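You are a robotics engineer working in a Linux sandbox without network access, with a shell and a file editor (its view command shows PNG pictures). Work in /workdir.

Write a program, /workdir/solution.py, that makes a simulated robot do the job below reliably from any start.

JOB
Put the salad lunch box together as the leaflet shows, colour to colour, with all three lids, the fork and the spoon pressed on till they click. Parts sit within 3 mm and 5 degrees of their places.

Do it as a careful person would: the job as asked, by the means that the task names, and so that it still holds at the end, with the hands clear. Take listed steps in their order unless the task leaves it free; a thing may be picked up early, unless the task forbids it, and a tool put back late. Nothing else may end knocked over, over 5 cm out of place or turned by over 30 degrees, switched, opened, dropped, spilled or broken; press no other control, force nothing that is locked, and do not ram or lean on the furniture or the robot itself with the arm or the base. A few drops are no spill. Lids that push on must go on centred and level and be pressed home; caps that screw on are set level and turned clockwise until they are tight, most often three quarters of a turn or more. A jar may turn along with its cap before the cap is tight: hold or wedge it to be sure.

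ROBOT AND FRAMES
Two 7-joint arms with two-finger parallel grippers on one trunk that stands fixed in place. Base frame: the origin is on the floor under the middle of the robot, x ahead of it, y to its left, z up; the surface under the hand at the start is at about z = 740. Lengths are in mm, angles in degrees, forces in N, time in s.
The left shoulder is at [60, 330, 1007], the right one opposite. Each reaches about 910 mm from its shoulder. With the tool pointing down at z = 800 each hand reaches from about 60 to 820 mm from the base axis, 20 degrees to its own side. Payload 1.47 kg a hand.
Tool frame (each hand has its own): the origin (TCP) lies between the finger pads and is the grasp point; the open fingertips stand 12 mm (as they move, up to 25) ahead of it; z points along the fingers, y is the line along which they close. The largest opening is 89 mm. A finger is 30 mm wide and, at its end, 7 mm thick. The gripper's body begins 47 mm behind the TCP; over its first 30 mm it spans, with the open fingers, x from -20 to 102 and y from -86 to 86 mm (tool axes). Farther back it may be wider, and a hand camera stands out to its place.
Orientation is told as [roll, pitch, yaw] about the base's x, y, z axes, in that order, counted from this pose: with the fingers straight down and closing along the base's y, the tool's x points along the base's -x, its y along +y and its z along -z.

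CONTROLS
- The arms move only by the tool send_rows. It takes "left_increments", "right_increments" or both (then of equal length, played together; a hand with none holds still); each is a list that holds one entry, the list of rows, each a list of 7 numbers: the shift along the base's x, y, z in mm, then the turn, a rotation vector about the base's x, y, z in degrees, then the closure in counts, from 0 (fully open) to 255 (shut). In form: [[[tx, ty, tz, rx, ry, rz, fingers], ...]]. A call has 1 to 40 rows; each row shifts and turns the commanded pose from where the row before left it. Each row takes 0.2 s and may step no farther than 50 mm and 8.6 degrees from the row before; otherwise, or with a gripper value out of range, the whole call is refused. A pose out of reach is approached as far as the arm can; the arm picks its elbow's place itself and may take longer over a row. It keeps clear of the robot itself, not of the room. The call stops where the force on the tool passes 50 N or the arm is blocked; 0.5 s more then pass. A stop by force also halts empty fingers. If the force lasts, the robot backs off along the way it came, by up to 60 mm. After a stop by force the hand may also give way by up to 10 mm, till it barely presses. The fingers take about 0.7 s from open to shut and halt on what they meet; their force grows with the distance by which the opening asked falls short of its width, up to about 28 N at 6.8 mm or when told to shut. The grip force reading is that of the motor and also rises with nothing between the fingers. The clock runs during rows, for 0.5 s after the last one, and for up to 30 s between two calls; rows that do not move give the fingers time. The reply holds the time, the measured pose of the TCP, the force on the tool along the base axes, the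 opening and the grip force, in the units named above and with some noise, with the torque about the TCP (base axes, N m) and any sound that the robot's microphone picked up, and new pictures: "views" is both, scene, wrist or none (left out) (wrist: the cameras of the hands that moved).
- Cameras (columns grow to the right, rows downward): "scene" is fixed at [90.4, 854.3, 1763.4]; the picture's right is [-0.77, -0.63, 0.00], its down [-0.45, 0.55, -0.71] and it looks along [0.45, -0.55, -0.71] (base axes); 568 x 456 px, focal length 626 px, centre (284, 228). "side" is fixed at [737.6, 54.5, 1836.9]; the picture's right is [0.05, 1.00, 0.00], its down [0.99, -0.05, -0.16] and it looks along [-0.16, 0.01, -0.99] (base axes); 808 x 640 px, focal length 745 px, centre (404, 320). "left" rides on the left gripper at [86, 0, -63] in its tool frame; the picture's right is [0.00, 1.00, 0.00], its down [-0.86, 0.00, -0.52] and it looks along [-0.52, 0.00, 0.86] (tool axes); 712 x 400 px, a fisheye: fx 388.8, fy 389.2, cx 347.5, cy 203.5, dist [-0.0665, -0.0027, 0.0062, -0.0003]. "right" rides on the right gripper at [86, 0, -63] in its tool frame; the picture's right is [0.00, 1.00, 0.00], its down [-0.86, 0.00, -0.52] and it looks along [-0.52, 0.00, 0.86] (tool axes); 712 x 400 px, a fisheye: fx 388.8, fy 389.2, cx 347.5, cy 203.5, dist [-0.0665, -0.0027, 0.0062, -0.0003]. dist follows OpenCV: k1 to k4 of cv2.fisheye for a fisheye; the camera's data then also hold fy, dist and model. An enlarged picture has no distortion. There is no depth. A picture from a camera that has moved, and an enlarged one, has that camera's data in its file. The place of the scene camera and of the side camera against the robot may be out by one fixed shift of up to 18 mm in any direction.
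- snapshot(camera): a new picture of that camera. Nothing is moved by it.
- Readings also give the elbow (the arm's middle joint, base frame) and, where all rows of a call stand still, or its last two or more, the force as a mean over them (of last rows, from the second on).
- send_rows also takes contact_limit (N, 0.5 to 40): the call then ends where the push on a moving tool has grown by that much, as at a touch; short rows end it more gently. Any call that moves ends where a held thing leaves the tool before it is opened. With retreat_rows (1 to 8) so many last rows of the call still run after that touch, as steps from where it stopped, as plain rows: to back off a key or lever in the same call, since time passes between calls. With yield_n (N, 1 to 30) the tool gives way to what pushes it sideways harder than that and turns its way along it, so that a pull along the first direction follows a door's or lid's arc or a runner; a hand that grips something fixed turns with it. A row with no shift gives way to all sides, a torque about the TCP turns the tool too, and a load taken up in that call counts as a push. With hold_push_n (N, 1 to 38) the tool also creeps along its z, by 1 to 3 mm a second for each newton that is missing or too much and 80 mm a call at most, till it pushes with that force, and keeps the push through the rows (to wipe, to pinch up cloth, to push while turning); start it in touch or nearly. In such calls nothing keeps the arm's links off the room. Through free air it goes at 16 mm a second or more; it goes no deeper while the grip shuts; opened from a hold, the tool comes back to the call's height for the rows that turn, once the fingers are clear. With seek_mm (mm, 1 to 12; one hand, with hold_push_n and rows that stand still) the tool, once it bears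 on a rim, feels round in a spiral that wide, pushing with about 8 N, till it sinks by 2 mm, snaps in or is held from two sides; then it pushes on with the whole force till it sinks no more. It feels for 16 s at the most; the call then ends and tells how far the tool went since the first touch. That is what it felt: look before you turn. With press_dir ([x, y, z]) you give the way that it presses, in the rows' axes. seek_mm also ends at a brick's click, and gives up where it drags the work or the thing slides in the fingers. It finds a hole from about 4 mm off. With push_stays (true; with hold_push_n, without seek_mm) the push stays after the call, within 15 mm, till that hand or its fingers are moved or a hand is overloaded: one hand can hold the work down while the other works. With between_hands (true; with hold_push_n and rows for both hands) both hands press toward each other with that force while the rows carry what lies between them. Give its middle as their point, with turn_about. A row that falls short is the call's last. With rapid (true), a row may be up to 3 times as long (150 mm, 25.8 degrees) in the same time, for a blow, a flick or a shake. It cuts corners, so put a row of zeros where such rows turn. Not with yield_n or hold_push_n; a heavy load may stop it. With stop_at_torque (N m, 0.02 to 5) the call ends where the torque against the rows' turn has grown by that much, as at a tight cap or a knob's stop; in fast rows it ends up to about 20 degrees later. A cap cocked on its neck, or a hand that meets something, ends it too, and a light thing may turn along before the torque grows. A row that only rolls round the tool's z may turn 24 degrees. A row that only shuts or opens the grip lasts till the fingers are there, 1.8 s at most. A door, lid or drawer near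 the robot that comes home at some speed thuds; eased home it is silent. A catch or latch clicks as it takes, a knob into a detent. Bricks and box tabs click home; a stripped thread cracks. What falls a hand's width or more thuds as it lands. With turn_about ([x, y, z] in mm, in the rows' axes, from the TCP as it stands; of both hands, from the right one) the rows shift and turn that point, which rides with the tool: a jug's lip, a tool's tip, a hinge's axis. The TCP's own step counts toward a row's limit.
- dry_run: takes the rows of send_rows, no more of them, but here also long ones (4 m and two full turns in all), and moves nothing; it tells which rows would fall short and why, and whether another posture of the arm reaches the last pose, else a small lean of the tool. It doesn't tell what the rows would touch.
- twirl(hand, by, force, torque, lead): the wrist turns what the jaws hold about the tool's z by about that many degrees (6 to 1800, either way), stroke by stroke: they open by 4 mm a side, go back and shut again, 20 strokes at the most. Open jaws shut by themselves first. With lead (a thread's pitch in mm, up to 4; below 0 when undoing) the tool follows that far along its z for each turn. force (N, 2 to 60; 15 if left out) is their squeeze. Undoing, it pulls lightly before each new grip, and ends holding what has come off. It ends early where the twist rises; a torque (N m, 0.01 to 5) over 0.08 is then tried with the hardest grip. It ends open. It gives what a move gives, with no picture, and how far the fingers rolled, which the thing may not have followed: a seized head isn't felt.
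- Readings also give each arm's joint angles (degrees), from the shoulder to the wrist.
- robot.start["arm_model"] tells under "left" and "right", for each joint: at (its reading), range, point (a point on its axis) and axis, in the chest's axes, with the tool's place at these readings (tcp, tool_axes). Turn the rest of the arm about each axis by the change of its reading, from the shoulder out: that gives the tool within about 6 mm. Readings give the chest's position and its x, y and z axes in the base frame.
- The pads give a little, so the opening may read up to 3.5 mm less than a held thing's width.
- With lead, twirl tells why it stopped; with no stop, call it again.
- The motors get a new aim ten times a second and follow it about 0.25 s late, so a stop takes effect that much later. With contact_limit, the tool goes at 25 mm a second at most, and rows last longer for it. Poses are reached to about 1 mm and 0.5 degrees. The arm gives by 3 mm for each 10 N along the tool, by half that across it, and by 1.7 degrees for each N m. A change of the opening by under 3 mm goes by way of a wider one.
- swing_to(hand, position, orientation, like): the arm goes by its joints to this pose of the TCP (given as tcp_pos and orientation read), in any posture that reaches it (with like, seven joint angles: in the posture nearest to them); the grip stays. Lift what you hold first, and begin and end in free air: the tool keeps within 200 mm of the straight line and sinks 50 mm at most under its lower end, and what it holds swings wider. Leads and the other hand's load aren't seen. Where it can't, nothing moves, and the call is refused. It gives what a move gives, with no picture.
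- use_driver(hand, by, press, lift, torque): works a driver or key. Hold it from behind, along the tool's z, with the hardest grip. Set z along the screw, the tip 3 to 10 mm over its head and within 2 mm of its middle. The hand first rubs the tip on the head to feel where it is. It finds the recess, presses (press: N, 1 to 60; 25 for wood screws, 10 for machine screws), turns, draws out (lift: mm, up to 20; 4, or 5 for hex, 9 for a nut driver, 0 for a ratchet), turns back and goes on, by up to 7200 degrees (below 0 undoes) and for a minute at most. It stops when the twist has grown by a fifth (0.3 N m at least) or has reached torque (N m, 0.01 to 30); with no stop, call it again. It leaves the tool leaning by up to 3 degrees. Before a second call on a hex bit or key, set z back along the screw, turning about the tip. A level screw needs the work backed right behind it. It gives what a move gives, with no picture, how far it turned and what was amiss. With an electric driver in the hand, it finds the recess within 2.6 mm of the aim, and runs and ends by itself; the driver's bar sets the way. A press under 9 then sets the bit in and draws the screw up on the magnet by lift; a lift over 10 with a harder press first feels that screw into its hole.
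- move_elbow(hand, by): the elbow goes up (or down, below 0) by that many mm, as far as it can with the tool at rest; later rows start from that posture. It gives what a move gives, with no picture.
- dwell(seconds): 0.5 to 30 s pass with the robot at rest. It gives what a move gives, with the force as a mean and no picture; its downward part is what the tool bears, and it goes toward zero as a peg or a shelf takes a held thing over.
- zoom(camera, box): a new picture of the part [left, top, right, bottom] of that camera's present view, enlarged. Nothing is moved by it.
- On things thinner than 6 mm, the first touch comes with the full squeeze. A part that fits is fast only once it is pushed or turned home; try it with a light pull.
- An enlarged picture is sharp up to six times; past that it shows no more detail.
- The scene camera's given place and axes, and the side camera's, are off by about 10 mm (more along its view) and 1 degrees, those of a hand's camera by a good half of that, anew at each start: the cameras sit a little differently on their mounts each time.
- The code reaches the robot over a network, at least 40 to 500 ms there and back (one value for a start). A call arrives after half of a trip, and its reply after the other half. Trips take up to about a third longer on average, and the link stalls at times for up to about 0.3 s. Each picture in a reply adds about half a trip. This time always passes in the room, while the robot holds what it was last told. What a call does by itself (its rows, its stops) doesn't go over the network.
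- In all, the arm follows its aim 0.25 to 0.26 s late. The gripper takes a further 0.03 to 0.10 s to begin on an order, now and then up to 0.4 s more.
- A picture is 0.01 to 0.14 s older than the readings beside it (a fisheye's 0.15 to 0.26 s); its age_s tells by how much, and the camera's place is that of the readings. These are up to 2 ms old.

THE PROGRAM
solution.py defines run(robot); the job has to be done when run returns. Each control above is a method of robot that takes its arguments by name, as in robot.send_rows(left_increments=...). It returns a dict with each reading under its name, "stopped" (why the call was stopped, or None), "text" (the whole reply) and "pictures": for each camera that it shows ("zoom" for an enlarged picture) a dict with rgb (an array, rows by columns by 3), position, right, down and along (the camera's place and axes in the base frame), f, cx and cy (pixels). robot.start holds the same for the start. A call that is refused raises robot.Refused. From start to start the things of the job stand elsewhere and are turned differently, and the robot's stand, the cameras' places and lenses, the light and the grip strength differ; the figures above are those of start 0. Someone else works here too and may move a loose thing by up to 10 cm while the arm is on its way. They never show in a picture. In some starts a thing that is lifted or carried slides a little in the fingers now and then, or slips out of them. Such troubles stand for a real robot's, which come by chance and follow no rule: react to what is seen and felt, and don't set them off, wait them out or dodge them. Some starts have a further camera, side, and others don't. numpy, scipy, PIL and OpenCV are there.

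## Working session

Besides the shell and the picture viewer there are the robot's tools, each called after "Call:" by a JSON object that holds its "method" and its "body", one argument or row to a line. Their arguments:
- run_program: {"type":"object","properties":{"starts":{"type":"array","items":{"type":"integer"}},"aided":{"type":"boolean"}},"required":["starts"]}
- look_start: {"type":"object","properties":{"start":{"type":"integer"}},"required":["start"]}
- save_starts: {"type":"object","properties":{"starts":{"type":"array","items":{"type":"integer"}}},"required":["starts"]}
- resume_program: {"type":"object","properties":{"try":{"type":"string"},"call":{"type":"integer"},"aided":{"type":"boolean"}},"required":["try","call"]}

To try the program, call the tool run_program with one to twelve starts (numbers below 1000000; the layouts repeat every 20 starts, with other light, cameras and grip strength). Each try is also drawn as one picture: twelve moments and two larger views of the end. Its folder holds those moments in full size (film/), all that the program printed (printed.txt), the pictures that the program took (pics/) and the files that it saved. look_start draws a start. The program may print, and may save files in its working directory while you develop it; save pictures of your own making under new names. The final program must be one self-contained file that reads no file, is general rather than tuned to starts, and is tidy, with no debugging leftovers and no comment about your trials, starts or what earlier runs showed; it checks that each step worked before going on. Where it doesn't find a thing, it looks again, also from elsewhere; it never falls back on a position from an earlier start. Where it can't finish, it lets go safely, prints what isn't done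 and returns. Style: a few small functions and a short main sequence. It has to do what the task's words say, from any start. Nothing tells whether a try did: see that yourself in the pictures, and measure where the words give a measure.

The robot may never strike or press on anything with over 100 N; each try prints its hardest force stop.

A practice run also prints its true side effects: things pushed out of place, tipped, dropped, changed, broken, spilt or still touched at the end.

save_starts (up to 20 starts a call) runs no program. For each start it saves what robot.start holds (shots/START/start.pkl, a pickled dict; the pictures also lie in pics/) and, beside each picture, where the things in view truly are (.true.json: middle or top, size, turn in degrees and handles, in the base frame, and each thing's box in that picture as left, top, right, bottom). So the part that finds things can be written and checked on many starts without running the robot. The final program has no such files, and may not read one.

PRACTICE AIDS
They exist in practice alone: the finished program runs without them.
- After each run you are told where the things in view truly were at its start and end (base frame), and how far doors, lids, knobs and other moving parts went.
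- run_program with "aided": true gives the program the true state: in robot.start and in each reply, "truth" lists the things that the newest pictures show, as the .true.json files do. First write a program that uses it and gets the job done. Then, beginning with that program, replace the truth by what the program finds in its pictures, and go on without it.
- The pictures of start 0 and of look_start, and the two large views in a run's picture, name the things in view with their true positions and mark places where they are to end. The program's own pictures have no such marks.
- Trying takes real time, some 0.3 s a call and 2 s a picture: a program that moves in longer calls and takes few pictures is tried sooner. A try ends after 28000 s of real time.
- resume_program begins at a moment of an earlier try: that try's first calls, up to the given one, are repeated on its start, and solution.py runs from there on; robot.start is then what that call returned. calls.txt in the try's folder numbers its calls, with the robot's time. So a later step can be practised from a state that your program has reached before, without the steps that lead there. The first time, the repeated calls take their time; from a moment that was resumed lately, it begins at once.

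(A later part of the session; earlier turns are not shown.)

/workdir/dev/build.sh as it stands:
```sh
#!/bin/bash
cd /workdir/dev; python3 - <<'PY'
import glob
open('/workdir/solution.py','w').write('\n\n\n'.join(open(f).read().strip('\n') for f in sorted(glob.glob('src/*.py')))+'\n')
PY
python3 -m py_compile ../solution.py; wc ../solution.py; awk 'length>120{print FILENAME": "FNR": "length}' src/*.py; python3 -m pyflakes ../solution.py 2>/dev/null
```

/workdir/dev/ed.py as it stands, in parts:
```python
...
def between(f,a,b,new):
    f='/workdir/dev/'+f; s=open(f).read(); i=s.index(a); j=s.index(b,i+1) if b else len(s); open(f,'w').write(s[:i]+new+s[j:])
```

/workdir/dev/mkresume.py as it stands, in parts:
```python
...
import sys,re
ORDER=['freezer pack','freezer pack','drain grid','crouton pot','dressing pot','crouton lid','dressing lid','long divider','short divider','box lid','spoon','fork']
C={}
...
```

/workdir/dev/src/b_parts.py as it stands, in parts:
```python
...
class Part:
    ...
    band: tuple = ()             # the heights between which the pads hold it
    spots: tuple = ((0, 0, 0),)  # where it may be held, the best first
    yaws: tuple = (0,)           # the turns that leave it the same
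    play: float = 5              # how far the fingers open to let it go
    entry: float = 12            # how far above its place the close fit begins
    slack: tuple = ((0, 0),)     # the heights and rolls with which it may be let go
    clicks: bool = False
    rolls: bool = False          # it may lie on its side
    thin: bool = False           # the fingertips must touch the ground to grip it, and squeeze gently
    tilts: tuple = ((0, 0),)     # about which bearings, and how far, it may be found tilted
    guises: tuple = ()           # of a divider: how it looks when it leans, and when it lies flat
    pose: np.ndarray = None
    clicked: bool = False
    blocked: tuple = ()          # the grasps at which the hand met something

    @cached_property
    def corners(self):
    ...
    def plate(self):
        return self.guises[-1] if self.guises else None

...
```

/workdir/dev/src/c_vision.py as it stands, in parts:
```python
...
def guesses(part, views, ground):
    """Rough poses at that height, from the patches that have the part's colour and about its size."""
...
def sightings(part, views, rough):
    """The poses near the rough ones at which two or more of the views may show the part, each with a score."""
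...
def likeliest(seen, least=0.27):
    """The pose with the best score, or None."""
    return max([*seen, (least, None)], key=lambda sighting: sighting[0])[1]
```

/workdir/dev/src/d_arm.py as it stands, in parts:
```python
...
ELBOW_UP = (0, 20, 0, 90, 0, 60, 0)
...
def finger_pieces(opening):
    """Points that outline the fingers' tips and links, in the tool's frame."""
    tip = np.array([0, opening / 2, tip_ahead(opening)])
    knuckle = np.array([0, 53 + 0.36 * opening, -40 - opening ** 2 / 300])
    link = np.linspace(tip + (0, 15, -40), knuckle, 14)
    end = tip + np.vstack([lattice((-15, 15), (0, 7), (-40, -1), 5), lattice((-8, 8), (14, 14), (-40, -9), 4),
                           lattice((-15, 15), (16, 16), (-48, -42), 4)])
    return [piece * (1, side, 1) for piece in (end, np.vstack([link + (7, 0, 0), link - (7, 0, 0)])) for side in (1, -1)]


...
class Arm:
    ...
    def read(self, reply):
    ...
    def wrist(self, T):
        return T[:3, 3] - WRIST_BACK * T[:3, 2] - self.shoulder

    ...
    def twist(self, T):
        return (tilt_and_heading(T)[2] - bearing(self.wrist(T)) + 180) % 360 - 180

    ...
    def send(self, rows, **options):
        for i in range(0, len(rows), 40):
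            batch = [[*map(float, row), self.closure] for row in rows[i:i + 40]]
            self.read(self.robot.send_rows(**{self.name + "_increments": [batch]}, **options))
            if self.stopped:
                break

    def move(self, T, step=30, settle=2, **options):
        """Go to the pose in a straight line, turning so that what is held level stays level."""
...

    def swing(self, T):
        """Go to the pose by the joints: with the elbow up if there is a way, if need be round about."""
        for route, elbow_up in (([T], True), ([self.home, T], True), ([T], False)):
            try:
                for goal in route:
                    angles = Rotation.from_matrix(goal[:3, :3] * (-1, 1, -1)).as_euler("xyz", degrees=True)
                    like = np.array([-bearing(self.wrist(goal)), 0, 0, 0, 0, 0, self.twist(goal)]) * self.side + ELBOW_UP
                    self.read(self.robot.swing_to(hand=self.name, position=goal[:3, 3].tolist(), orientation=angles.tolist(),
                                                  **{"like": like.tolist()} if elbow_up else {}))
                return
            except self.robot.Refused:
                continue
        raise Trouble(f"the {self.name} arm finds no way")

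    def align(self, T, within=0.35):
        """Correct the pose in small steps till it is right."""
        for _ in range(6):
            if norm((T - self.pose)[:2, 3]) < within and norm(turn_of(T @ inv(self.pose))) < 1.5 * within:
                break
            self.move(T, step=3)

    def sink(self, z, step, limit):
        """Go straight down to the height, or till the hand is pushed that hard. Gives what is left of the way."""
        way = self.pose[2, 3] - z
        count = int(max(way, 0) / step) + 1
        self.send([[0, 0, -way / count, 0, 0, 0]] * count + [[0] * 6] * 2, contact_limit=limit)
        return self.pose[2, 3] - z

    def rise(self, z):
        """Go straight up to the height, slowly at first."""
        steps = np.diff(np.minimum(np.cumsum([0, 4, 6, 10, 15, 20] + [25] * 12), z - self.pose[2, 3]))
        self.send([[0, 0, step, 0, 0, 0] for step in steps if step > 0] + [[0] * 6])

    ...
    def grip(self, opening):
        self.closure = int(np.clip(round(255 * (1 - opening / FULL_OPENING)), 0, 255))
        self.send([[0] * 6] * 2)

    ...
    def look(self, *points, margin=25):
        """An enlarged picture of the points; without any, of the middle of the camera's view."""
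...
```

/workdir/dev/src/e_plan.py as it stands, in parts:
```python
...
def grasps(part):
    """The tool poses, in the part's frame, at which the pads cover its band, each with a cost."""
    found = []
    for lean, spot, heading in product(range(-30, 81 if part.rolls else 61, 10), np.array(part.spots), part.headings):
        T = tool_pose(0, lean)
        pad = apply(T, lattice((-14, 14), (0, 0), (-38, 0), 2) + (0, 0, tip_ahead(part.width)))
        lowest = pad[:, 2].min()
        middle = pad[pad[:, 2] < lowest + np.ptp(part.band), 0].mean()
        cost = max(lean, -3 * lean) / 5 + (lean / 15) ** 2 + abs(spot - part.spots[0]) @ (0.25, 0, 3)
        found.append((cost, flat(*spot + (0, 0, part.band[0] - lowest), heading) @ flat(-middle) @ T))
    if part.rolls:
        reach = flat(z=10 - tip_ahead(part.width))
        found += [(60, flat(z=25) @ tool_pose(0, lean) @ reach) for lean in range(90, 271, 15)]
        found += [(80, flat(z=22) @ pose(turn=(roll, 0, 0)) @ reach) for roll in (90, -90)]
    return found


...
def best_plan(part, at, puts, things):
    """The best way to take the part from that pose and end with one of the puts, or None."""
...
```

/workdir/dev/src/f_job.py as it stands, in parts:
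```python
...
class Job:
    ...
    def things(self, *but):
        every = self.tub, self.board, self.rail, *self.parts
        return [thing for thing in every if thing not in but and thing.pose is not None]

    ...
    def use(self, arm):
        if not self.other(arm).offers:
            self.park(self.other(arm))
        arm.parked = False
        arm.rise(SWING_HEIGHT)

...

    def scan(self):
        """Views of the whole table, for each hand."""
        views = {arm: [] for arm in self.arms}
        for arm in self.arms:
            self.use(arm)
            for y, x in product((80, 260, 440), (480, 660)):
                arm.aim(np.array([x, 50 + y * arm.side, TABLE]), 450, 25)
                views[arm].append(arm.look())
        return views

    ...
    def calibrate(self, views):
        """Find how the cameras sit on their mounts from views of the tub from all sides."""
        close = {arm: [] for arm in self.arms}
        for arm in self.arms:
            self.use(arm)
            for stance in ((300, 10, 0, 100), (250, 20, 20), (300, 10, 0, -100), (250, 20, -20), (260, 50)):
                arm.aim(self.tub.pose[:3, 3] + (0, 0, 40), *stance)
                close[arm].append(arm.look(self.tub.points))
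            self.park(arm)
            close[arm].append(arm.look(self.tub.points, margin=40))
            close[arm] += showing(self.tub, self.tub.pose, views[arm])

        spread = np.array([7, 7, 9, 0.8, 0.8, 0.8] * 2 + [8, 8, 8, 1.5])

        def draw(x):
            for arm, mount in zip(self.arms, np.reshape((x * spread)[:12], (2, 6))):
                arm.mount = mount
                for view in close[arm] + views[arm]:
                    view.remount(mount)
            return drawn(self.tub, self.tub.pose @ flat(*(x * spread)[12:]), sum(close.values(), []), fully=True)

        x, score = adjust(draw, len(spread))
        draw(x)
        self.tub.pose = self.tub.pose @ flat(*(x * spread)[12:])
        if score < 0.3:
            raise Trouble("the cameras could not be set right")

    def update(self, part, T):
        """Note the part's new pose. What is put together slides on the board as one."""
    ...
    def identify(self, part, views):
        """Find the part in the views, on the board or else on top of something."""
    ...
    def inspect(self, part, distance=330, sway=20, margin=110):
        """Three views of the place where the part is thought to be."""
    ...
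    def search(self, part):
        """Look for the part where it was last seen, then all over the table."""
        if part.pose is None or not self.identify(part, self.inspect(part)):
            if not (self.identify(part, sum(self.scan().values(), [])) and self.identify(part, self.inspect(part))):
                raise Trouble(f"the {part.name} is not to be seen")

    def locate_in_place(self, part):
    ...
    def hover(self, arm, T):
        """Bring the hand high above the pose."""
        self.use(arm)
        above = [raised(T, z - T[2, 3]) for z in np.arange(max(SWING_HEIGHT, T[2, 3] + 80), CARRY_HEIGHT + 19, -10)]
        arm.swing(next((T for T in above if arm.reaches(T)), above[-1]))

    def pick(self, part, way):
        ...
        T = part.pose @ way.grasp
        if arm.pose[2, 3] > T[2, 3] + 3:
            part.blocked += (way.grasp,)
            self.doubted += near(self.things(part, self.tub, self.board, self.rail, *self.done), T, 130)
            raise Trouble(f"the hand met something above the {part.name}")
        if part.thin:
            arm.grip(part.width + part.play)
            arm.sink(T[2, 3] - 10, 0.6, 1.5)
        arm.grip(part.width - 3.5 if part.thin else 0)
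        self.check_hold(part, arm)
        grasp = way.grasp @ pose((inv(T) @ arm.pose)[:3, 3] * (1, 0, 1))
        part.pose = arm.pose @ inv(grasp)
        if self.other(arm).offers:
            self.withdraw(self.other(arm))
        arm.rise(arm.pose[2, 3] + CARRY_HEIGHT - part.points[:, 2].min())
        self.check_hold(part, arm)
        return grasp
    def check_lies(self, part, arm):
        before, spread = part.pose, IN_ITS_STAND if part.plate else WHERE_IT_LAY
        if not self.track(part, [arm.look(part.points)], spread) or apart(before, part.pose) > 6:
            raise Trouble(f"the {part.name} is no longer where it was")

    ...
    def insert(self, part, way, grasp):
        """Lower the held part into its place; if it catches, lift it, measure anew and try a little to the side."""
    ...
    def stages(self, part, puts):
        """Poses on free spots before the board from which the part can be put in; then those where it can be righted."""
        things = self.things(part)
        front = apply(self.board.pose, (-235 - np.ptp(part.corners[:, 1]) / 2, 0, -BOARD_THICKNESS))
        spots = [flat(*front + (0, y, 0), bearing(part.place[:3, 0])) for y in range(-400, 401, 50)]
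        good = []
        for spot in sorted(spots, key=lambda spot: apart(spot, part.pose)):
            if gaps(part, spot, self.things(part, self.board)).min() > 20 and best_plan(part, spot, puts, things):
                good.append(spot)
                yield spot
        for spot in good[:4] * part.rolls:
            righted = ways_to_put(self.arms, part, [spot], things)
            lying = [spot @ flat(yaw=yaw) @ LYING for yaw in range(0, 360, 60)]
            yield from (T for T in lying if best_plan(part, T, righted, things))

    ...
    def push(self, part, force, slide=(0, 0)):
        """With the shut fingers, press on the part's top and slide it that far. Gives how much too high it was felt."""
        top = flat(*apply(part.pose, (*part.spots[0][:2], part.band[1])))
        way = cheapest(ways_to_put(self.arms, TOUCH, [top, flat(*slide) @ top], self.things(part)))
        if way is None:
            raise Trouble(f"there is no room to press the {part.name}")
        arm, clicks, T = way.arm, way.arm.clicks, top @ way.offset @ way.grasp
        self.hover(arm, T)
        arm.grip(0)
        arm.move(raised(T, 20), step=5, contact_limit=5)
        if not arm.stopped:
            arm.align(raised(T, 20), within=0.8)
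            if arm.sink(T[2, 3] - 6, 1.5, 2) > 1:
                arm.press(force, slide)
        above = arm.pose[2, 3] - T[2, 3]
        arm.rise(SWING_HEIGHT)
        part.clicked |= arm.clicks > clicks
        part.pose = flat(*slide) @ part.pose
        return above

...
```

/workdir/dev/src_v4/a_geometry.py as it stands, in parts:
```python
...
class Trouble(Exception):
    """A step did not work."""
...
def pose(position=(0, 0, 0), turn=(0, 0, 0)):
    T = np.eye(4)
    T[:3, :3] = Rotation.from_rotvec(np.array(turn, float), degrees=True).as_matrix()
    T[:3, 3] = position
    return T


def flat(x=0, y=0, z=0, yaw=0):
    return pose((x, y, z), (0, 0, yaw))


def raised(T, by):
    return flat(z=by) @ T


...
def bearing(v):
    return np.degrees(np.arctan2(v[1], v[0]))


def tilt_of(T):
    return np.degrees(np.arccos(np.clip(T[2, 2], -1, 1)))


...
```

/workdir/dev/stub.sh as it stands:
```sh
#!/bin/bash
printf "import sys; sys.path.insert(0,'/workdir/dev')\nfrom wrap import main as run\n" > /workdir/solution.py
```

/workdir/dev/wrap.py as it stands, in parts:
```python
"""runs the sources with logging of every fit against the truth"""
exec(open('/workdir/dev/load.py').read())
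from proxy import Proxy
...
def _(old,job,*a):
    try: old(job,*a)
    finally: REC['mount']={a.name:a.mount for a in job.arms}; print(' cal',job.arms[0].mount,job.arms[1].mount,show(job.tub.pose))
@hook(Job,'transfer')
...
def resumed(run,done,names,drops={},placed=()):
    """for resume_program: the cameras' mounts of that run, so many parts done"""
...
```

```bash
cd /workdir; for f in $(grep -l PLATE runs/0[12]*/out.txt); do echo "=== $f"; awk '/contact_limit.: 1.5\}/{print; n=3; next} n>0{print; n--}' $f | grep -v "^ fit" | sed -E 's/ q \[[^]]*\]//' | cut -c1-190 | head -24; done 2>/dev/null | head -150
```

```text
=== runs/018_start62/out.txt
=== runs/018_start69/out.txt
=== runs/019_start62/out.txt
   # 27 send r 263.2 [662.1, -109.0, 773.7] [0.3, 0.2, 179.6] F [0.7, 1.0, 0.4] M [0.0, -0.01, -0.03] w 57.4 0.3 {'contact_limit': 1.5} stopped in row 16 (right hand): LIMIT
   # 28 send r 264.6 [662.4, -108.6, 774.5] [0.0, 0.1, 179.6] F [-0.24, 1.37, 1.9] M [0.01, 0.05, -0.05] w 52.1 22.8  
   # 29 send r 267.2 [660.8, -108.3, 878.7] [0.0, 0.3, 179.6] F [0.2, -0.4, 0.4] M [0.0, -0.02, -0.02] w 0.0 14.0  stopped in row 8 (right hand): the held thing left the tool; the commanded 
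   # 30 send r 268.9 [660.7, -108.4, 878.3] [0.0, 0.3, 179.6] F [-0.04, -0.02, -0.11] M [0.0, -0.01, -0.03] w 57.4 0.1  
   # 98 send r 378.6 [662.5, -120.7, 773.8] [-0.2, 0.1, -179.9] F [-0.6, 0.2, 0.8] M [0.0, 0.04, -0.01] w 56.8 0.0 {'contact_limit': 1.5} stopped in row 16 (right hand): LIMIT
   # 99 send r 380.6 [662.8, -120.5, 774.8] [-0.2, 0.1, -179.6] F [-0.37, -0.63, 1.81] M [-0.08, 0.05, -0.01] w 51.9 22.6  
   # 100 send r 383.0 [661.4, -119.2, 875.0] [-0.3, 0.1, -179.6] F [-0.2, 0.4, -0.5] M [0.01, 0.0, -0.02] w 51.9 22.9  
   # 101 send r 385.7 [661.9, -120.4, 990.8] [-0.3, 0.1, -179.6] F [-0.2, -0.9, -0.5] M [0.01, 0.02, 0.0] w 51.9 22.8  
   # 154 send r 486.6 [740.6, -120.4, 776.2] [0.5, 10.1, -179.9] F [-1.1, -0.7, -0.8] M [-0.01, 0.0, 0.01] w 56.8 0.0 {'contact_limit': 1.5} stopped in row 15 (right hand): LIMIT
   # 155 send r 488.5 [740.8, -119.8, 777.2] [0.4, 10.2, -179.9] F [-0.44, 0.4, 1.5] M [0.06, 0.06, 0.01] w 52.0 23.0  
   # 156 send r 491.1 [742.3, -120.6, 877.4] [0.6, 10.2, -179.9] F [0.5, -0.3, 0.3] M [0.01, -0.02, 0.0] w 52.0 22.0  
   # 157 send r 493.7 [740.2, -119.9, 990.4] [0.6, 10.2, -179.9] F [0.0, -0.9, 0.1] M [-0.02, -0.01, 0.01] w 52.0 23.4  
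   # 208 send r 591.6 [740.8, -120.0, 776.1] [0.0, 10.4, -179.4] F [-0.7, -0.2, -0.1] M [-0.01, 0.02, -0.01] w 57.0 0.1 {'contact_limit': 1.5} stopped in row 18 (right hand): LIMIT
   # 209 send r 593.6 [741.1, -119.7, 776.8] [0.0, 10.5, -179.4] F [-0.26, 0.14, 1.74] M [-0.05, 0.01, 0.0] w 51.8 22.7  
   # 210 send r 596.0 [739.9, -119.3, 879.3] [0.0, 10.5, -179.4] F [-0.2, -0.5, -0.1] M [-0.02, -0.01, 0.03] w 51.8 22.8  
   # 211 send r 598.7 [740.7, -119.4, 989.0] [0.0, 10.5, -179.4] F [-0.4, -0.1, -0.7] M [0.0, 0.0, -0.02] w 51.8 23.0  
=== runs/020_start69/out.txt
   # 28 send l 338.4 [614.6, 275.5, 777.1] [2.7, 9.0, 93.2] F [0.0, 0.2, 0.5] M [-0.04, 0.02, 0.02] w 57.2 0.1 {'contact_limit': 1.5} stopped in row 8 (left hand): LIMIT
   # 29 send l 339.6 [614.7, 275.5, 778.2] [2.7, 8.9, 93.2] F [-0.89, -0.06, 1.66] M [0.06, 0.06, 0.02] w 51.9 27.8  
   # 30 send l 341.9 [614.7, 275.4, 884.3] [2.6, 8.9, 93.2] F [0.5, -0.1, -0.7] M [-0.04, -0.01, -0.02] w 51.9 28.0  
   # 31 send l 344.3 [614.0, 275.1, 990.0] [2.7, 8.9, 93.2] F [0.1, 0.2, 0.0] M [-0.02, -0.03, 0.0] w 51.9 27.6  
=== runs/022_start138/out.txt
   # 516 send r 768.9 [744.7, -126.8, 791.1] [-14.1, 39.5, 170.9] F [-0.6, 0.1, 0.3] M [0.01, -0.03, -0.01] w 56.9 0.0 {'contact_limit': 1.5} stopped in row 3 (right hand): LIMIT
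   # 517 send r 770.7 [744.9, -126.8, 790.7] [-14.5, 39.3, 171.0] F [-0.91, -0.34, 0.58] M [0.0, -0.01, -0.02] w 0.1 16.5  
   # 518 send r 772.1 [745.1, -127.2, 791.2] [-14.1, 39.6, 171.0] F [-0.49, 0.19, 0.75] M [-0.04, -0.02, 0.01] w 57.1 0.3  
   # 519 send r 774.6 [745.5, -124.7, 938.7] [-14.1, 39.6, 171.0] F [0.3, -0.4, 0.6] M [0.02, -0.02, 0.02] w 57.1 0.1  
   # 586 send r 859.2 [616.1, -126.1, 785.1] [4.8, -5.1, -4.9] F [0.3, 0.3, 1.3] M [-0.02, -0.01, -0.02] w 56.8 0.0 {'contact_limit': 1.5} stopped in row 11 (right hand): LIMIT
   # 587 send r 860.8 [615.8, -126.1, 786.1] [5.0, -5.3, -4.9] F [-0.33, 0.29, 1.85] M [0.07, -0.02, 0.01] w 51.8 21.0  
   # 588 send r 863.2 [615.0, -127.4, 893.8] [4.8, -4.9, -5.0] F [0.0, -0.4, -0.6] M [0.02, 0.02, 0.0] w 51.8 20.9  
   # 589 send r 865.5 [614.8, -126.2, 990.3] [4.8, -4.9, -5.0] F [-0.5, -1.5, 0.3] M [-0.01, 0.01, 0.0] w 51.8 20.7  
=== runs/023_start142/out.txt
=== runs/023_start148/out.txt
=== runs/024_start168/out.txt
   # 616 send l 990.3 [636.2, 249.9, 773.7] [0.0, -0.3, 89.6] F [-1.0, 0.4, -0.2] M [-0.01, 0.01, -0.01] w 56.9 0.1 {'contact_limit': 1.5} stopped in row 7 (left hand): LIMIT
   # 617 send l 992.3 [637.2, 249.3, 778.8] [-0.6, -0.5, 89.6] F [-1.47, -0.12, 6.75] M [0.0, 0.07, 0.02] w 0.3 22.4  
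   # 618 send l 994.4 [637.4, 249.4, 778.7] [-0.7, -0.4, 89.6] F [0.14, 0.13, 0.12] M [0.01, -0.03, -0.04] w 56.8 0.1  
   # 619 send l 997.2 [635.3, 249.0, 936.2] [-0.3, -0.2, 89.6] F [0.2, -0.4, -0.8] M [0.01, 0.0, 0.02] w 56.8 0.0  
   # 685 send l 1096.5 [656.8, 250.2, 774.0] [0.1, -0.4, 89.6] F [0.4, -0.4, 0.5] M [-0.04, -0.04, -0.03] w 56.8 0.1 {'contact_limit': 1.5} stopped in row 8 (left hand): LIMIT
   # 686 send l 1098.3 [658.5, 249.6, 779.0] [-0.2, -0.2, 89.6] F [-1.5, -0.11, 6.31] M [0.02, 0.05, 0.04] w 0.3 22.4  
   # 687 send l 1100.2 [658.4, 249.5, 778.8] [-0.3, -0.2, 89.6] F [0.06, 0.03, 0.3] M [0.0, 0.02, -0.02] w 57.0 0.0  
   # 688 send l 1103.1 [657.1, 249.4, 936.4] [0.3, -0.4, 89.6] F [0.4, 0.2, -0.5] M [0.04, 0.01, 0.0] w 57.0 0.1  
   # 753 send l 1196.9 [664.7, 250.2, 773.9] [0.2, -0.3, 90.4] F [0.2, -0.3, 1.0] M [0.02, 0.02, -0.01] w 56.9 0.2 {'contact_limit': 1.5} stopped in row 7 (left hand): LIMIT
   # 754 send l 1198.6 [666.5, 249.7, 779.1] [-0.2, -0.6, 90.4] F [-1.3, 0.07, 6.75] M [0.0, 0.03, 0.01] w 0.0 22.0  
   # 755 send l 1200.6 [666.6, 249.8, 778.6] [-0.3, -0.6, 90.5] F [0.16, -0.05, 0.47] M [0.01, 0.0, 0.0] w 56.8 0.1  
   # 756 send l 1203.6 [665.2, 251.1, 935.4] [0.2, -0.3, 90.5] F [0.1, -0.1, -0.4] M [-0.01, 0.02, -0.01] w 56.8 0.1  
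   # 822 send l 1295.6 [667.2, 250.1, 773.8] [0.0, -0.5, 90.9] F [-0.6, 0.4, 0.6] M [0.02, 0.03, 0.02] w 57.3 0.2 {'contact_limit': 1.5} stopped in row 7 (left hand): LIMIT
   # 823 send l 1297.5 [669.2, 249.6, 779.1] [-0.3, -0.2, 90.9] F [-1.59, 0.01, 6.97] M [0.01, 0.01, -0.01] w 0.0 22.0  
   # 824 send l 1299.5 [669.2, 249.5, 778.7] [-0.4, -0.2, 90.9] F [-0.03, 0.04, 0.47] M [0.02, -0.01, 0.0] w 56.7 0.1  
   # 825 send l 1302.4 [667.3, 251.7, 934.9] [-0.4, -0.2, 90.9] F [0.2, 0.2, 0.1] M [0.01, -0.01, -0.02] w 56.7 0.2  
   # 891 send l 1398.5 [674.3, 248.9, 773.8] [-0.2, -0.4, 91.5] F [-0.8, -0.4, -0.2] M [0.0, 0.0, -0.02] w 57.0 0.1 {'contact_limit': 1.5} stopped in row 6 (left hand): LIMIT
   # 892 send l 1400.1 [675.4, 248.1, 778.9] [-0.6, -0.3, 91.4] F [-1.77, -0.13, 6.99] M [0.03, 0.04, 0.03] w 0.0 22.4  
   # 893 send l 1402.0 [675.2, 248.1, 778.6] [-0.6, -0.3, 91.4] F [0.17, 0.31, 0.14] M [0.02, -0.03, -0.01] w 56.9 0.2  
   # 894 send l 1404.8 [673.0, 250.3, 935.3] [0.0, -0.5, 91.4] F [0.3, -0.7, 0.3] M [-0.03, 0.03, -0.02] w 56.9 0.0  
   # 961 send l 1500.2 [694.5, 249.3, 773.9] [0.1, -0.2, 90.4] F [0.6, 0.7, 0.2] M [0.03, 0.0, -0.02] w 57.1 0.0 {'contact_limit': 1.5} stopped in row 9 (left hand): LIMIT
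   # 962 send l 1502.0 [694.9, 249.2, 774.7] [0.0, -0.2, 90.4] F [-0.38, -0.01, 2.08] M [0.02, 0.01, 0.02] w 51.9 27.5  
   # 963 send l 1504.4 [695.5, 249.2, 881.7] [0.0, -0.2, 90.4] F [0.3, -0.6, 1.0] M [-0.01, -0.01, 0.02] w 51.9 27.9  
   # 964 send l 1506.4 [695.8, 248.2, 948.4] [-0.7, -0.1, 90.4] F [-0.1, 0.6, 2.9] M [-0.02, 0.05, 0.0] w 0.0 18.6  heard: thud | stopped in row 7 (left hand): the held thing left the tool; 
=== runs/028_start168/out.txt
   # 27 send l 993.6 [635.7, 252.6, 774.0] [0.2, 0.7, 89.8] F [0.2, -0.3, -0.1] M [0.02, 0.01, -0.01] w 56.9 0.0 {'contact_limit': 1.5} stopped in row 8 (left hand): LIMIT
   # 28 send l 994.8 [636.8, 252.8, 776.1] [0.2, 0.7, 89.8] F [-0.39, -0.11, 2.4] M [0.03, 0.12, 0.0] w 50.5 4.9  
   # 29 send l 996.0 [636.0, 253.0, 779.6] [0.1, 0.7, 89.8] F [-0.1, -1.0, 0.5] M [-0.02, -0.05, 0.05] w 48.7 0.0  stopped in row 3 (left hand): the held thing left the tool; the commanded p
   # 30 send l 997.2 [635.8, 253.1, 779.1] [0.2, 0.7, 89.8] F [-0.22, 0.25, 0.0] M [-0.03, -0.01, -0.04] w 56.8 0.1  
   # 98 send l 1098.9 [635.9, 250.5, 774.0] [0.4, -0.3, 89.5] F [-0.1, -0.5, 0.8] M [-0.01, -0.03, 0.0] w 56.8 0.1 {'contact_limit': 1.5} stopped in row 8 (left hand): LIMIT
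   # 99 send l 1100.2 [637.1, 250.6, 776.4] [0.3, -0.3, 89.5] F [0.47, 0.17, 2.34] M [0.01, 0.09, -0.06] w 49.9 4.0  
   # 100 send l 1101.5 [636.6, 251.1, 782.8] [0.2, -0.3, 89.5] F [-0.3, -0.7, 0.8] M [0.0, 0.03, 0.01] w 48.8 0.1  stopped in row 4 (left hand): the held thing left the tool; the commanded p
   # 101 send l 1102.7 [635.7, 250.9, 781.4] [0.4, -0.3, 89.5] F [-0.13, -0.13, -0.05] M [0.03, 0.03, 0.0] w 56.9 0.0  
   # 168 send l 1201.6 [634.9, 250.5, 773.8] [0.1, 0.0, 89.3] F [0.0, 0.7, 0.8] M [0.01, 0.0, -0.03] w 56.7 0.0 {'contact_limit': 1.5} stopped in row 8 (left hand): LIMIT
   # 169 send l 1202.8 [635.5, 250.6, 776.0] [-0.2, 0.0, 89.3] F [-0.58, 0.16, 2.12] M [0.01, -0.07, 0.04] w 50.9 5.1  
   # 170 send l 1204.0 [633.3, 251.0, 778.6] [0.1, 0.0, 89.3] F [0.7, -0.3, 0.0] M [-0.01, 0.03, -0.01] w 48.8 0.0  stopped in row 3 (left hand): the held thing left the tool; the commanded 
   # 171 send l 1205.2 [633.2, 251.1, 778.4] [0.1, 0.0, 89.3] F [-0.15, -0.02, -0.25] M [0.01, 0.0, -0.02] w 56.7 0.0  
   # 240 send l 1303.3 [635.5, 250.4, 773.9] [0.3, -0.5, 89.8] F [0.7, 0.3, 0.8] M [-0.03, 0.03, -0.02] w 57.0 0.2 {'contact_limit': 1.5} stopped in row 7 (left hand): LIMIT
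   # 241 send l 1304.6 [636.8, 250.2, 776.4] [0.2, -0.5, 89.8] F [0.77, 0.3, 2.41] M [0.01, 0.1, 0.03] w 49.8 3.8  
   # 242 send l 1305.8 [635.4, 250.6, 783.0] [0.1, -0.5, 89.9] F [0.5, 0.1, 0.6] M [-0.02, 0.04, 0.03] w 48.9 0.1  stopped in row 4 (left hand): the held thing left the tool; the commanded p
   # 243 send l 1307.1 [634.8, 250.8, 781.9] [0.3, -0.5, 89.8] F [0.09, -0.04, 0.18] M [0.0, 0.0, 0.0] w 56.8 0.0  
   # 309 send l 1404.2 [634.4, 252.1, 774.0] [0.3, -0.2, 89.6] F [-0.5, -0.8, 0.6] M [-0.01, 0.01, 0.0] w 56.8 0.0 {'contact_limit': 1.5} stopped in row 7 (left hand): LIMIT
   # 310 send l 1405.4 [635.4, 252.0, 776.6] [0.1, -0.3, 89.6] F [-0.42, 0.15, 3.2] M [0.03, -0.04, 0.0] w 49.8 2.2  
   # 311 send l 1407.8 [634.8, 252.5, 881.6] [0.3, -0.2, 89.6] F [0.7, 0.2, -0.4] M [0.0, -0.04, 0.0] w 48.7 0.2  
   # 312 send l 1409.1 [634.8, 252.4, 881.6] [0.3, -0.2, 89.6] F [0.09, -0.14, -0.06] M [0.01, 0.02, -0.01] w 56.8 0.1  
   # 378 send l 1504.3 [634.0, 253.5, 774.1] [0.3, -0.2, 89.9] F [-0.3, -0.2, 1.3] M [-0.04, 0.0, -0.01] w 56.5 0.1 {'contact_limit': 1.5} stopped in row 7 (left hand): LIMIT
   # 379 send l 1505.5 [635.2, 253.4, 776.3] [0.2, -0.2, 89.8] F [1.12, 0.09, 2.59] M [0.02, 0.1, -0.02] w 50.1 4.5  
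   # 380 send l 1506.7 [634.1, 252.4, 780.5] [0.2, -0.2, 89.9] F [-0.7, -0.2, 0.8] M [0.0, -0.01, 0.0] w 49.0 0.1  stopped in row 3 (left hand): the held thing left the tool; the commanded p
   # 381 send l 1508.0 [633.6, 252.7, 779.3] [0.4, -0.2, 89.9] F [0.19, 0.08, 0.04] M [-0.03, 0.02, 0.0] w 57.1 0.0  
```

```bash
cd /workdir; cat > solution.py <<'EOF'
import sys; sys.path.insert(0,'/workdir/dev')
from wrap import *
import wrap
def trial(job,part):
    for lean,press in [(10,0),(0,6),(20,0),(10,6),(0,12),(10,0),(0,6),(20,0),(10,6),(0,12),(10,0),(0,6),(20,0),(10,6),(0,0),(0,0)]:
      try:
        job.search(part); plate=part.plate; plate.pose=part.pose@inv(FALLEN); arm=job.arms[0]
        offers=[Way(c,arm,g,flat(),0) for c,g in grasps(plate) if abs(180-tilt_of(g)-lean)<1]
        way=best_plan(plate,plate.pose,offers,job.things(part)).pick
        job.hover(arm,plate.pose@way.offset@way.grasp); job.check_lies(plate,arm); plate.pose=plate.pose@way.offset
        arm.grip(way.opening); arm.move(raised(plate.pose@way.grasp,30),step=15); job.check_lies(plate,arm)
        arm.align(raised(plate.pose@way.grasp,28),within=.8); T=plate.pose@way.grasp; arm.move(T,step=3,contact_limit=4)
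        arm.grip(57); arm.sink(T[2,3]-10,.6,1.5); z=arm.pose[2,3]
        if press: arm.send([[0,0,-press*.3,0,0,0],[0]*6,[0]*6])
        arm.grip(0); w=arm.opening; z2=arm.pose[2,3]
        arm.rise(z+20); print('TRIAL',lean,press,z,z2,w,arm.opening)
        arm.sink(z+1,2,3); arm.grip(58); arm.rise(SWING_HEIGHT)
      except Exception as e: print('TRIAL',lean,press,repr(e))
Job.install=trial
def run(robot): resumed('024_start168',8,['short divider'])(robot)
EOF
```

```text
(no output)
```

Call:
{"method": "resume_program", "body": {
  "try": "024_start168",
  "call": 594,
  "aided": true
}}

```text
start 168: the program ran to its end; ended at 1588 s after 415 calls; force stops 0; side effects: none; picture: runs/031_start168/film.png
truly, at the start (base frame, mm): freezer pack middle [695.0, 254.0, 761.0], turned 52.0 degrees; freezer pack middle [544.0, 255.0, 761.0], turned -16.0 degrees; drain grid middle [553.0, 447.0, 765.0], turned -75.0 degrees; long divider middle [679.0, -100.0, 778.0], turned -90.0 degrees; short divider middle [667.0, 427.0, 778.0], turned 0.0 degrees; dressing pot middle [407.0, 236.0, 762.0], turned -169.0 degrees; crouton pot middle [406.0, -86.0, 762.0], turned -37.0 degrees; dressing lid middle [560.0, -92.0, 759.0], turned 176.0 degrees; crouton lid middle [470.0, -204.0, 759.0], turned -163.0 degrees; lunch box lid middle [646.0, -353.0, 767.0], turned -70.0 degrees; lunch fork middle [479.0, 99.0, 764.0], turned -90.0 degrees; lunch spoon middle [479.0, -81.0, 764.0], turned -90.0 degrees; lunch board middle [617.0, 62.0, 759.0], turned -90.0 degrees; lunch tub middle [677.0, 62.0, 785.0], turned -90.0 degrees
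truly, at the end (base frame, mm): freezer pack middle [643.0, 104.0, 765.0], turned -90.0 degrees; freezer pack middle [709.0, 105.0, 765.0], turned -90.0 degrees; drain grid middle [676.0, 106.0, 787.0], turned -90.0 degrees; long divider middle [676.0, 33.0, 782.0], turned -90.0 degrees; short divider middle [654.0, 287.0, 753.0], turned -7.0 degrees; dressing pot middle [639.0, -6.0, 778.0], turned 173.0 degrees; crouton pot middle [717.0, -5.0, 778.0], turned -33.0 degrees; dressing lid middle [639.0, -6.0, 797.0], turned 136.0 degrees; crouton lid middle [717.0, -5.0, 797.0], turned -58.0 degrees; lunch box lid middle [646.0, -353.0, 767.0], turned -70.0 degrees; lunch fork middle [478.0, 99.0, 764.0], turned -90.0 degrees; lunch spoon middle [478.0, -81.0, 764.0], turned -90.0 degrees; lunch tub middle [677.0, 62.0, 785.0], turned -90.0 degrees; lunch board middle [616.0, 62.0, 759.0], turned -90.0 degrees; lunch leaflet middle [901.0, 76.0, 873.0], turned -90.0 degrees
```

```bash
cd /workdir; grep -n "TRIAL\|Traceback" runs/031*/out.txt
```

```text
25:TRIAL 10 0 776.3 777.1 52.1 52.1
49:TRIAL 0 6 773.8 783.5 18.8 0.1
74:TRIAL 20 0 777.7 778.5 51.9 51.9
99:TRIAL 10 6 776.0 777.1 51.8 51.8
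124:TRIAL 0 12 773.8 779.9 14.7 0.0
150:TRIAL 10 0 775.9 776.8 52.2 52.2
174:TRIAL 0 6 773.9 778.9 0.0 0.0
198:TRIAL 20 0 777.4 778.5 52.1 52.1
224:TRIAL 10 6 775.8 776.7 52.3 52.3
248:TRIAL 0 12 773.7 779.1 0.0 0.0
273:TRIAL 10 0 776.2 777.0 52.0 52.0
298:TRIAL 0 6 773.6 778.9 0.0 0.0
321:TRIAL 20 0 777.6 778.4 51.8 51.8
347:TRIAL 10 6 775.9 776.6 52.0 52.0
371:TRIAL 0 0 773.6 778.9 0.0 0.0
394:TRIAL 0 0 773.9 778.8 0.0 0.0
```

```bash
cd /workdir/dev; cat ed.py; cat > tmpa.py <<'EOF'
from ed import *
EOF
python3 - <<'EOF'
import re
def sub(f,a,b):
    s=open('src/'+f).read(); assert s.count(a)==1,(a,s.count(a)); open('src/'+f,'w').write(s.replace(a,b))
sub('f_job.py',"arm.grip(part.width - 3.5 if part.thin else 0)","arm.grip(0)")
sub('b_parts.py',"# the fingertips must touch the ground to grip it, and squeeze gently","# only the corners of leaning fingertips that touch the ground can grip it")
sub('e_plan.py',"""    found = []
    for lean, spot, heading in product(range(-30, 81 if part.rolls else 61, 10), np.array(part.spots), part.headings):
""","""    found, leans = [], [lean for lean in range(-30, 81 if part.rolls else 61, 10) if lean or not part.thin]
    for lean, spot, heading in product(leans, np.array(part.spots), part.headings):
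""")
sub('d_arm.py',"""    return [piece * (1, side, 1) for piece in (end, np.vstack([link + (7, 0, 0), link - (7, 0, 0)])) for side in (1, -1)]""",
"""    pieces = end, np.vstack([link + (7, 0, 0), link - (7, 0, 0)])
    return [piece * (1, side, 1) for piece in pieces for side in (1, -1)]""")
sub('d_arm.py','''    def swing(self, T):
        """Go to the pose by the joints: with the elbow up if there is a way, if need be round about."""
        for route, elbow_up in (([T], True), ([self.home, T], True), ([T], False)):
            try:
                for goal in route:
                    angles = Rotation.from_matrix(goal[:3, :3] * (-1, 1, -1)).as_euler("xyz", degrees=True)
                    like = np.array([-bearing(self.wrist(goal)), 0, 0, 0, 0, 0, self.twist(goal)]) * self.side + ELBOW_UP
                    self.read(self.robot.swing_to(hand=self.name, position=goal[:3, 3].tolist(), orientation=angles.tolist(),
                                                  **{"like": like.tolist()} if elbow_up else {}))
                return
            except self.robot.Refused:
                continue
        raise''','''    def swing_directly(self, T, elbow_up):
        angles = Rotation.from_matrix(T[:3, :3] * (-1, 1, -1)).as_euler("xyz", degrees=True)
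        like = np.array([-bearing(self.wrist(T)), 0, 0, 0, 0, 0, self.twist(T)]) * self.side + ELBOW_UP
        self.read(self.robot.swing_to(hand=self.name, position=T[:3, 3].tolist(), orientation=angles.tolist(),
                                      **{"like": like.tolist()} if elbow_up else {}))

    def swing(self, T):
        """Go to the pose by the joints: with the elbow up if there is a way, if need be round about."""
        for route, elbow_up in (([T], True), ([self.home, T], True), ([T], False)):
            with suppress(self.robot.Refused):
                for goal in route:
                    self.swing_directly(goal, elbow_up)
                return
        raise''')
sub('f_job.py','''"""Poses on free spots before the board from which the part can be put in; then those where it can be righted."""''',
 '''"""Poses on free spots before the board from which the part can be put in; then those to right it from."""''')
sub('f_job.py','''"""With the shut fingers, press on the part's top and slide it that far. Gives how much too high it was felt."""''',
 '''"""Press on the part's top with the shut fingers and slide it that far. Gives how much too high it is."""''')
EOF
./build.sh
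```

```text
def sub(f,*pairs):
    f='/workdir/dev/'+f; s=open(f).read()
    for a,b in pairs:
        assert s.count(a)==1,(f,a,s.count(a)); s=s.replace(a,b)
    open(f,'w').write(s)
def between(f,a,b,new):
    f='/workdir/dev/'+f; s=open(f).read(); i=s.index(a); j=s.index(b,i+1) if b else len(s); open(f,'w').write(s[:i]+new+s[j:])
 1253  7110 58005 ../solution.py
```

```bash
cd /workdir/dev; cat > tmpa.py <<'EOF'
from ed import *
between('src/f_job.py','    def scan(self):','        close = {arm: []','''    def scans(self):
        """Views of the whole table for each hand: from above, and if more are wanted, at a slant."""
        for lean in (25, 45):
            views = {arm: [] for arm in self.arms}
            for arm in self.arms:
                self.use(arm)
                for y, x in product((80, 260, 440), (480, 660)):
                    arm.aim(np.array([x, 50 + y * arm.side, TABLE]), 450, lean)
                    views[arm].append(arm.look())
            yield views

    def survey(self):
        """Look over the table, set both cameras right on the tub and find the parts."""
        for views in self.scans():
            every = sum(views.values(), [])
            found = likeliest(sightings(self.tub, every, guesses(self.tub, every, TABLE + BOARD_THICKNESS)), 0.05)
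            self.tub.pose = None if found is None else flat(*found[:3, 3], bearing(found[:3, 0]))
            if found is not None and self.calibrate(views):
                self.board.pose = self.rail.pose = self.tub.pose
                for part in self.parts:
                    self.identify(part, every)
                return
        raise Trouble("the tub is not to be seen")

    def calibrate(self, views):
        """Find how the cameras sit on their mounts from views of the tub from all sides. Tells whether they agree."""
''')
sub('src/f_job.py',('''        draw(x)
        self.tub.pose = self.tub.pose @ flat(*(x * spread)[12:])
        if score < 0.3:
            raise Trouble("the cameras could not be set right")
''','''        agreed = score > 0.3
        draw(x * agreed)
        self.tub.pose = self.tub.pose @ flat(*(x * spread)[12:])
        return agreed
'''),('''        if part.pose is None or not self.identify(part, self.inspect(part)):
            if not (self.identify(part, sum(self.scan().values(), [])) and self.identify(part, self.inspect(part))):
                raise Trouble(f"the {part.name} is not to be seen")
''','''        if part.pose is not None and self.identify(part, self.inspect(part)):
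            return
        for views in self.scans():
            if self.identify(part, sum(views.values(), [])) and self.identify(part, self.inspect(part)):
                return
        raise Trouble(f"the {part.name} is not to be seen")
'''))
sub('wrap.py',("    try: old(job,*a)\n","    try: return old(job,*a)\n"))
EOF
python3 tmpa.py; ./build.sh; grep -n "scan(" *.py | head; ./stub.sh; cat odd.sh brief.sh
```

```text
 1257  7141 58255 ../solution.py
solution_021.py:811:    def scan(self):
solution_021.py:823:        views = self.scan()
solution_021.py:904:            if not (self.identify(part, sum(self.scan().values(), [])) and self.identify(part, self.inspect(part))):
tmpa.py:2:between('src/f_job.py','    def scan(self):','        close = {arm: []','''    def scans(self):
tmpa.py:38:            if not (self.identify(part, sum(self.scan().values(), [])) and self.identify(part, self.inspect(part))):
#!/bin/bash
# only what is out of the ordinary
./brief.sh "$@" | grep -v -E '^ rec0 tub|^ fit[0-9]+ tub .* s=0\.(2|3)|^== (freezer|drain|crouton pot|dressing pot).*->\[ ?[01]\.[0-9]? .* False$|^== .*->\[ ?[01]\.[0-9]? .* True$|^== push .* divider 4 \[0 0\]  ->\[-?0|^$|^ fit[0-9]+ fork .*s=0\.[3-9]|^ fit[0-9]+ long divider v\[[0-9]+\] .* err \[ ?-?0\.[0-9]? +-?[012]\.'
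#!/bin/bash
# plan lines, troubles and only the fits that are off
for d in "$@"; do echo "--- $d"; python3 - $d/out.txt <<'PY'
import sys,re
last=None; n=0; line=''
for l in open(sys.argv[1]):
    l=l.rstrip()
    if l.startswith('   #'):
        m=re.search(r'(REFUSED.*|left the tool|thud|blocked|passed|short|slid)',l)
        if not m: continue
        l='   #'+l.split()[1]+' '+l[m.start():][:50]
    elif l.startswith((' fit',' rec')):
        m=re.search(r'err \[(.*?)\] yaw (\S+) tilt (\S+)/(\S+)',l); s=re.search(r's=(\S+)',l)
        if m:
            e=[abs(float(x)) for x in m[1].split()]
            if max(e)<1.6 and abs(float(m[2]))<1.6 and abs(float(m[3])-float(m[4]))<4 and (not s or float(s[1])>.33): continue
        elif s and float(s[1])>.33: continue
        l=re.sub(r' +',' ',l)
    elif l.startswith(' cal'): continue
    elif l.startswith('=='): l=re.sub(r' +',' ',l).replace(' stage None','')
    elif l.startswith('MISFIT'): l='  ->'+re.sub(r' +',' ',l[l.index('['):])
    if l==last: continue
    last=l; print(l[:170],end='') if l.startswith('  ->') else print('\n'+l[:170],end='')
print()
PY
done
```

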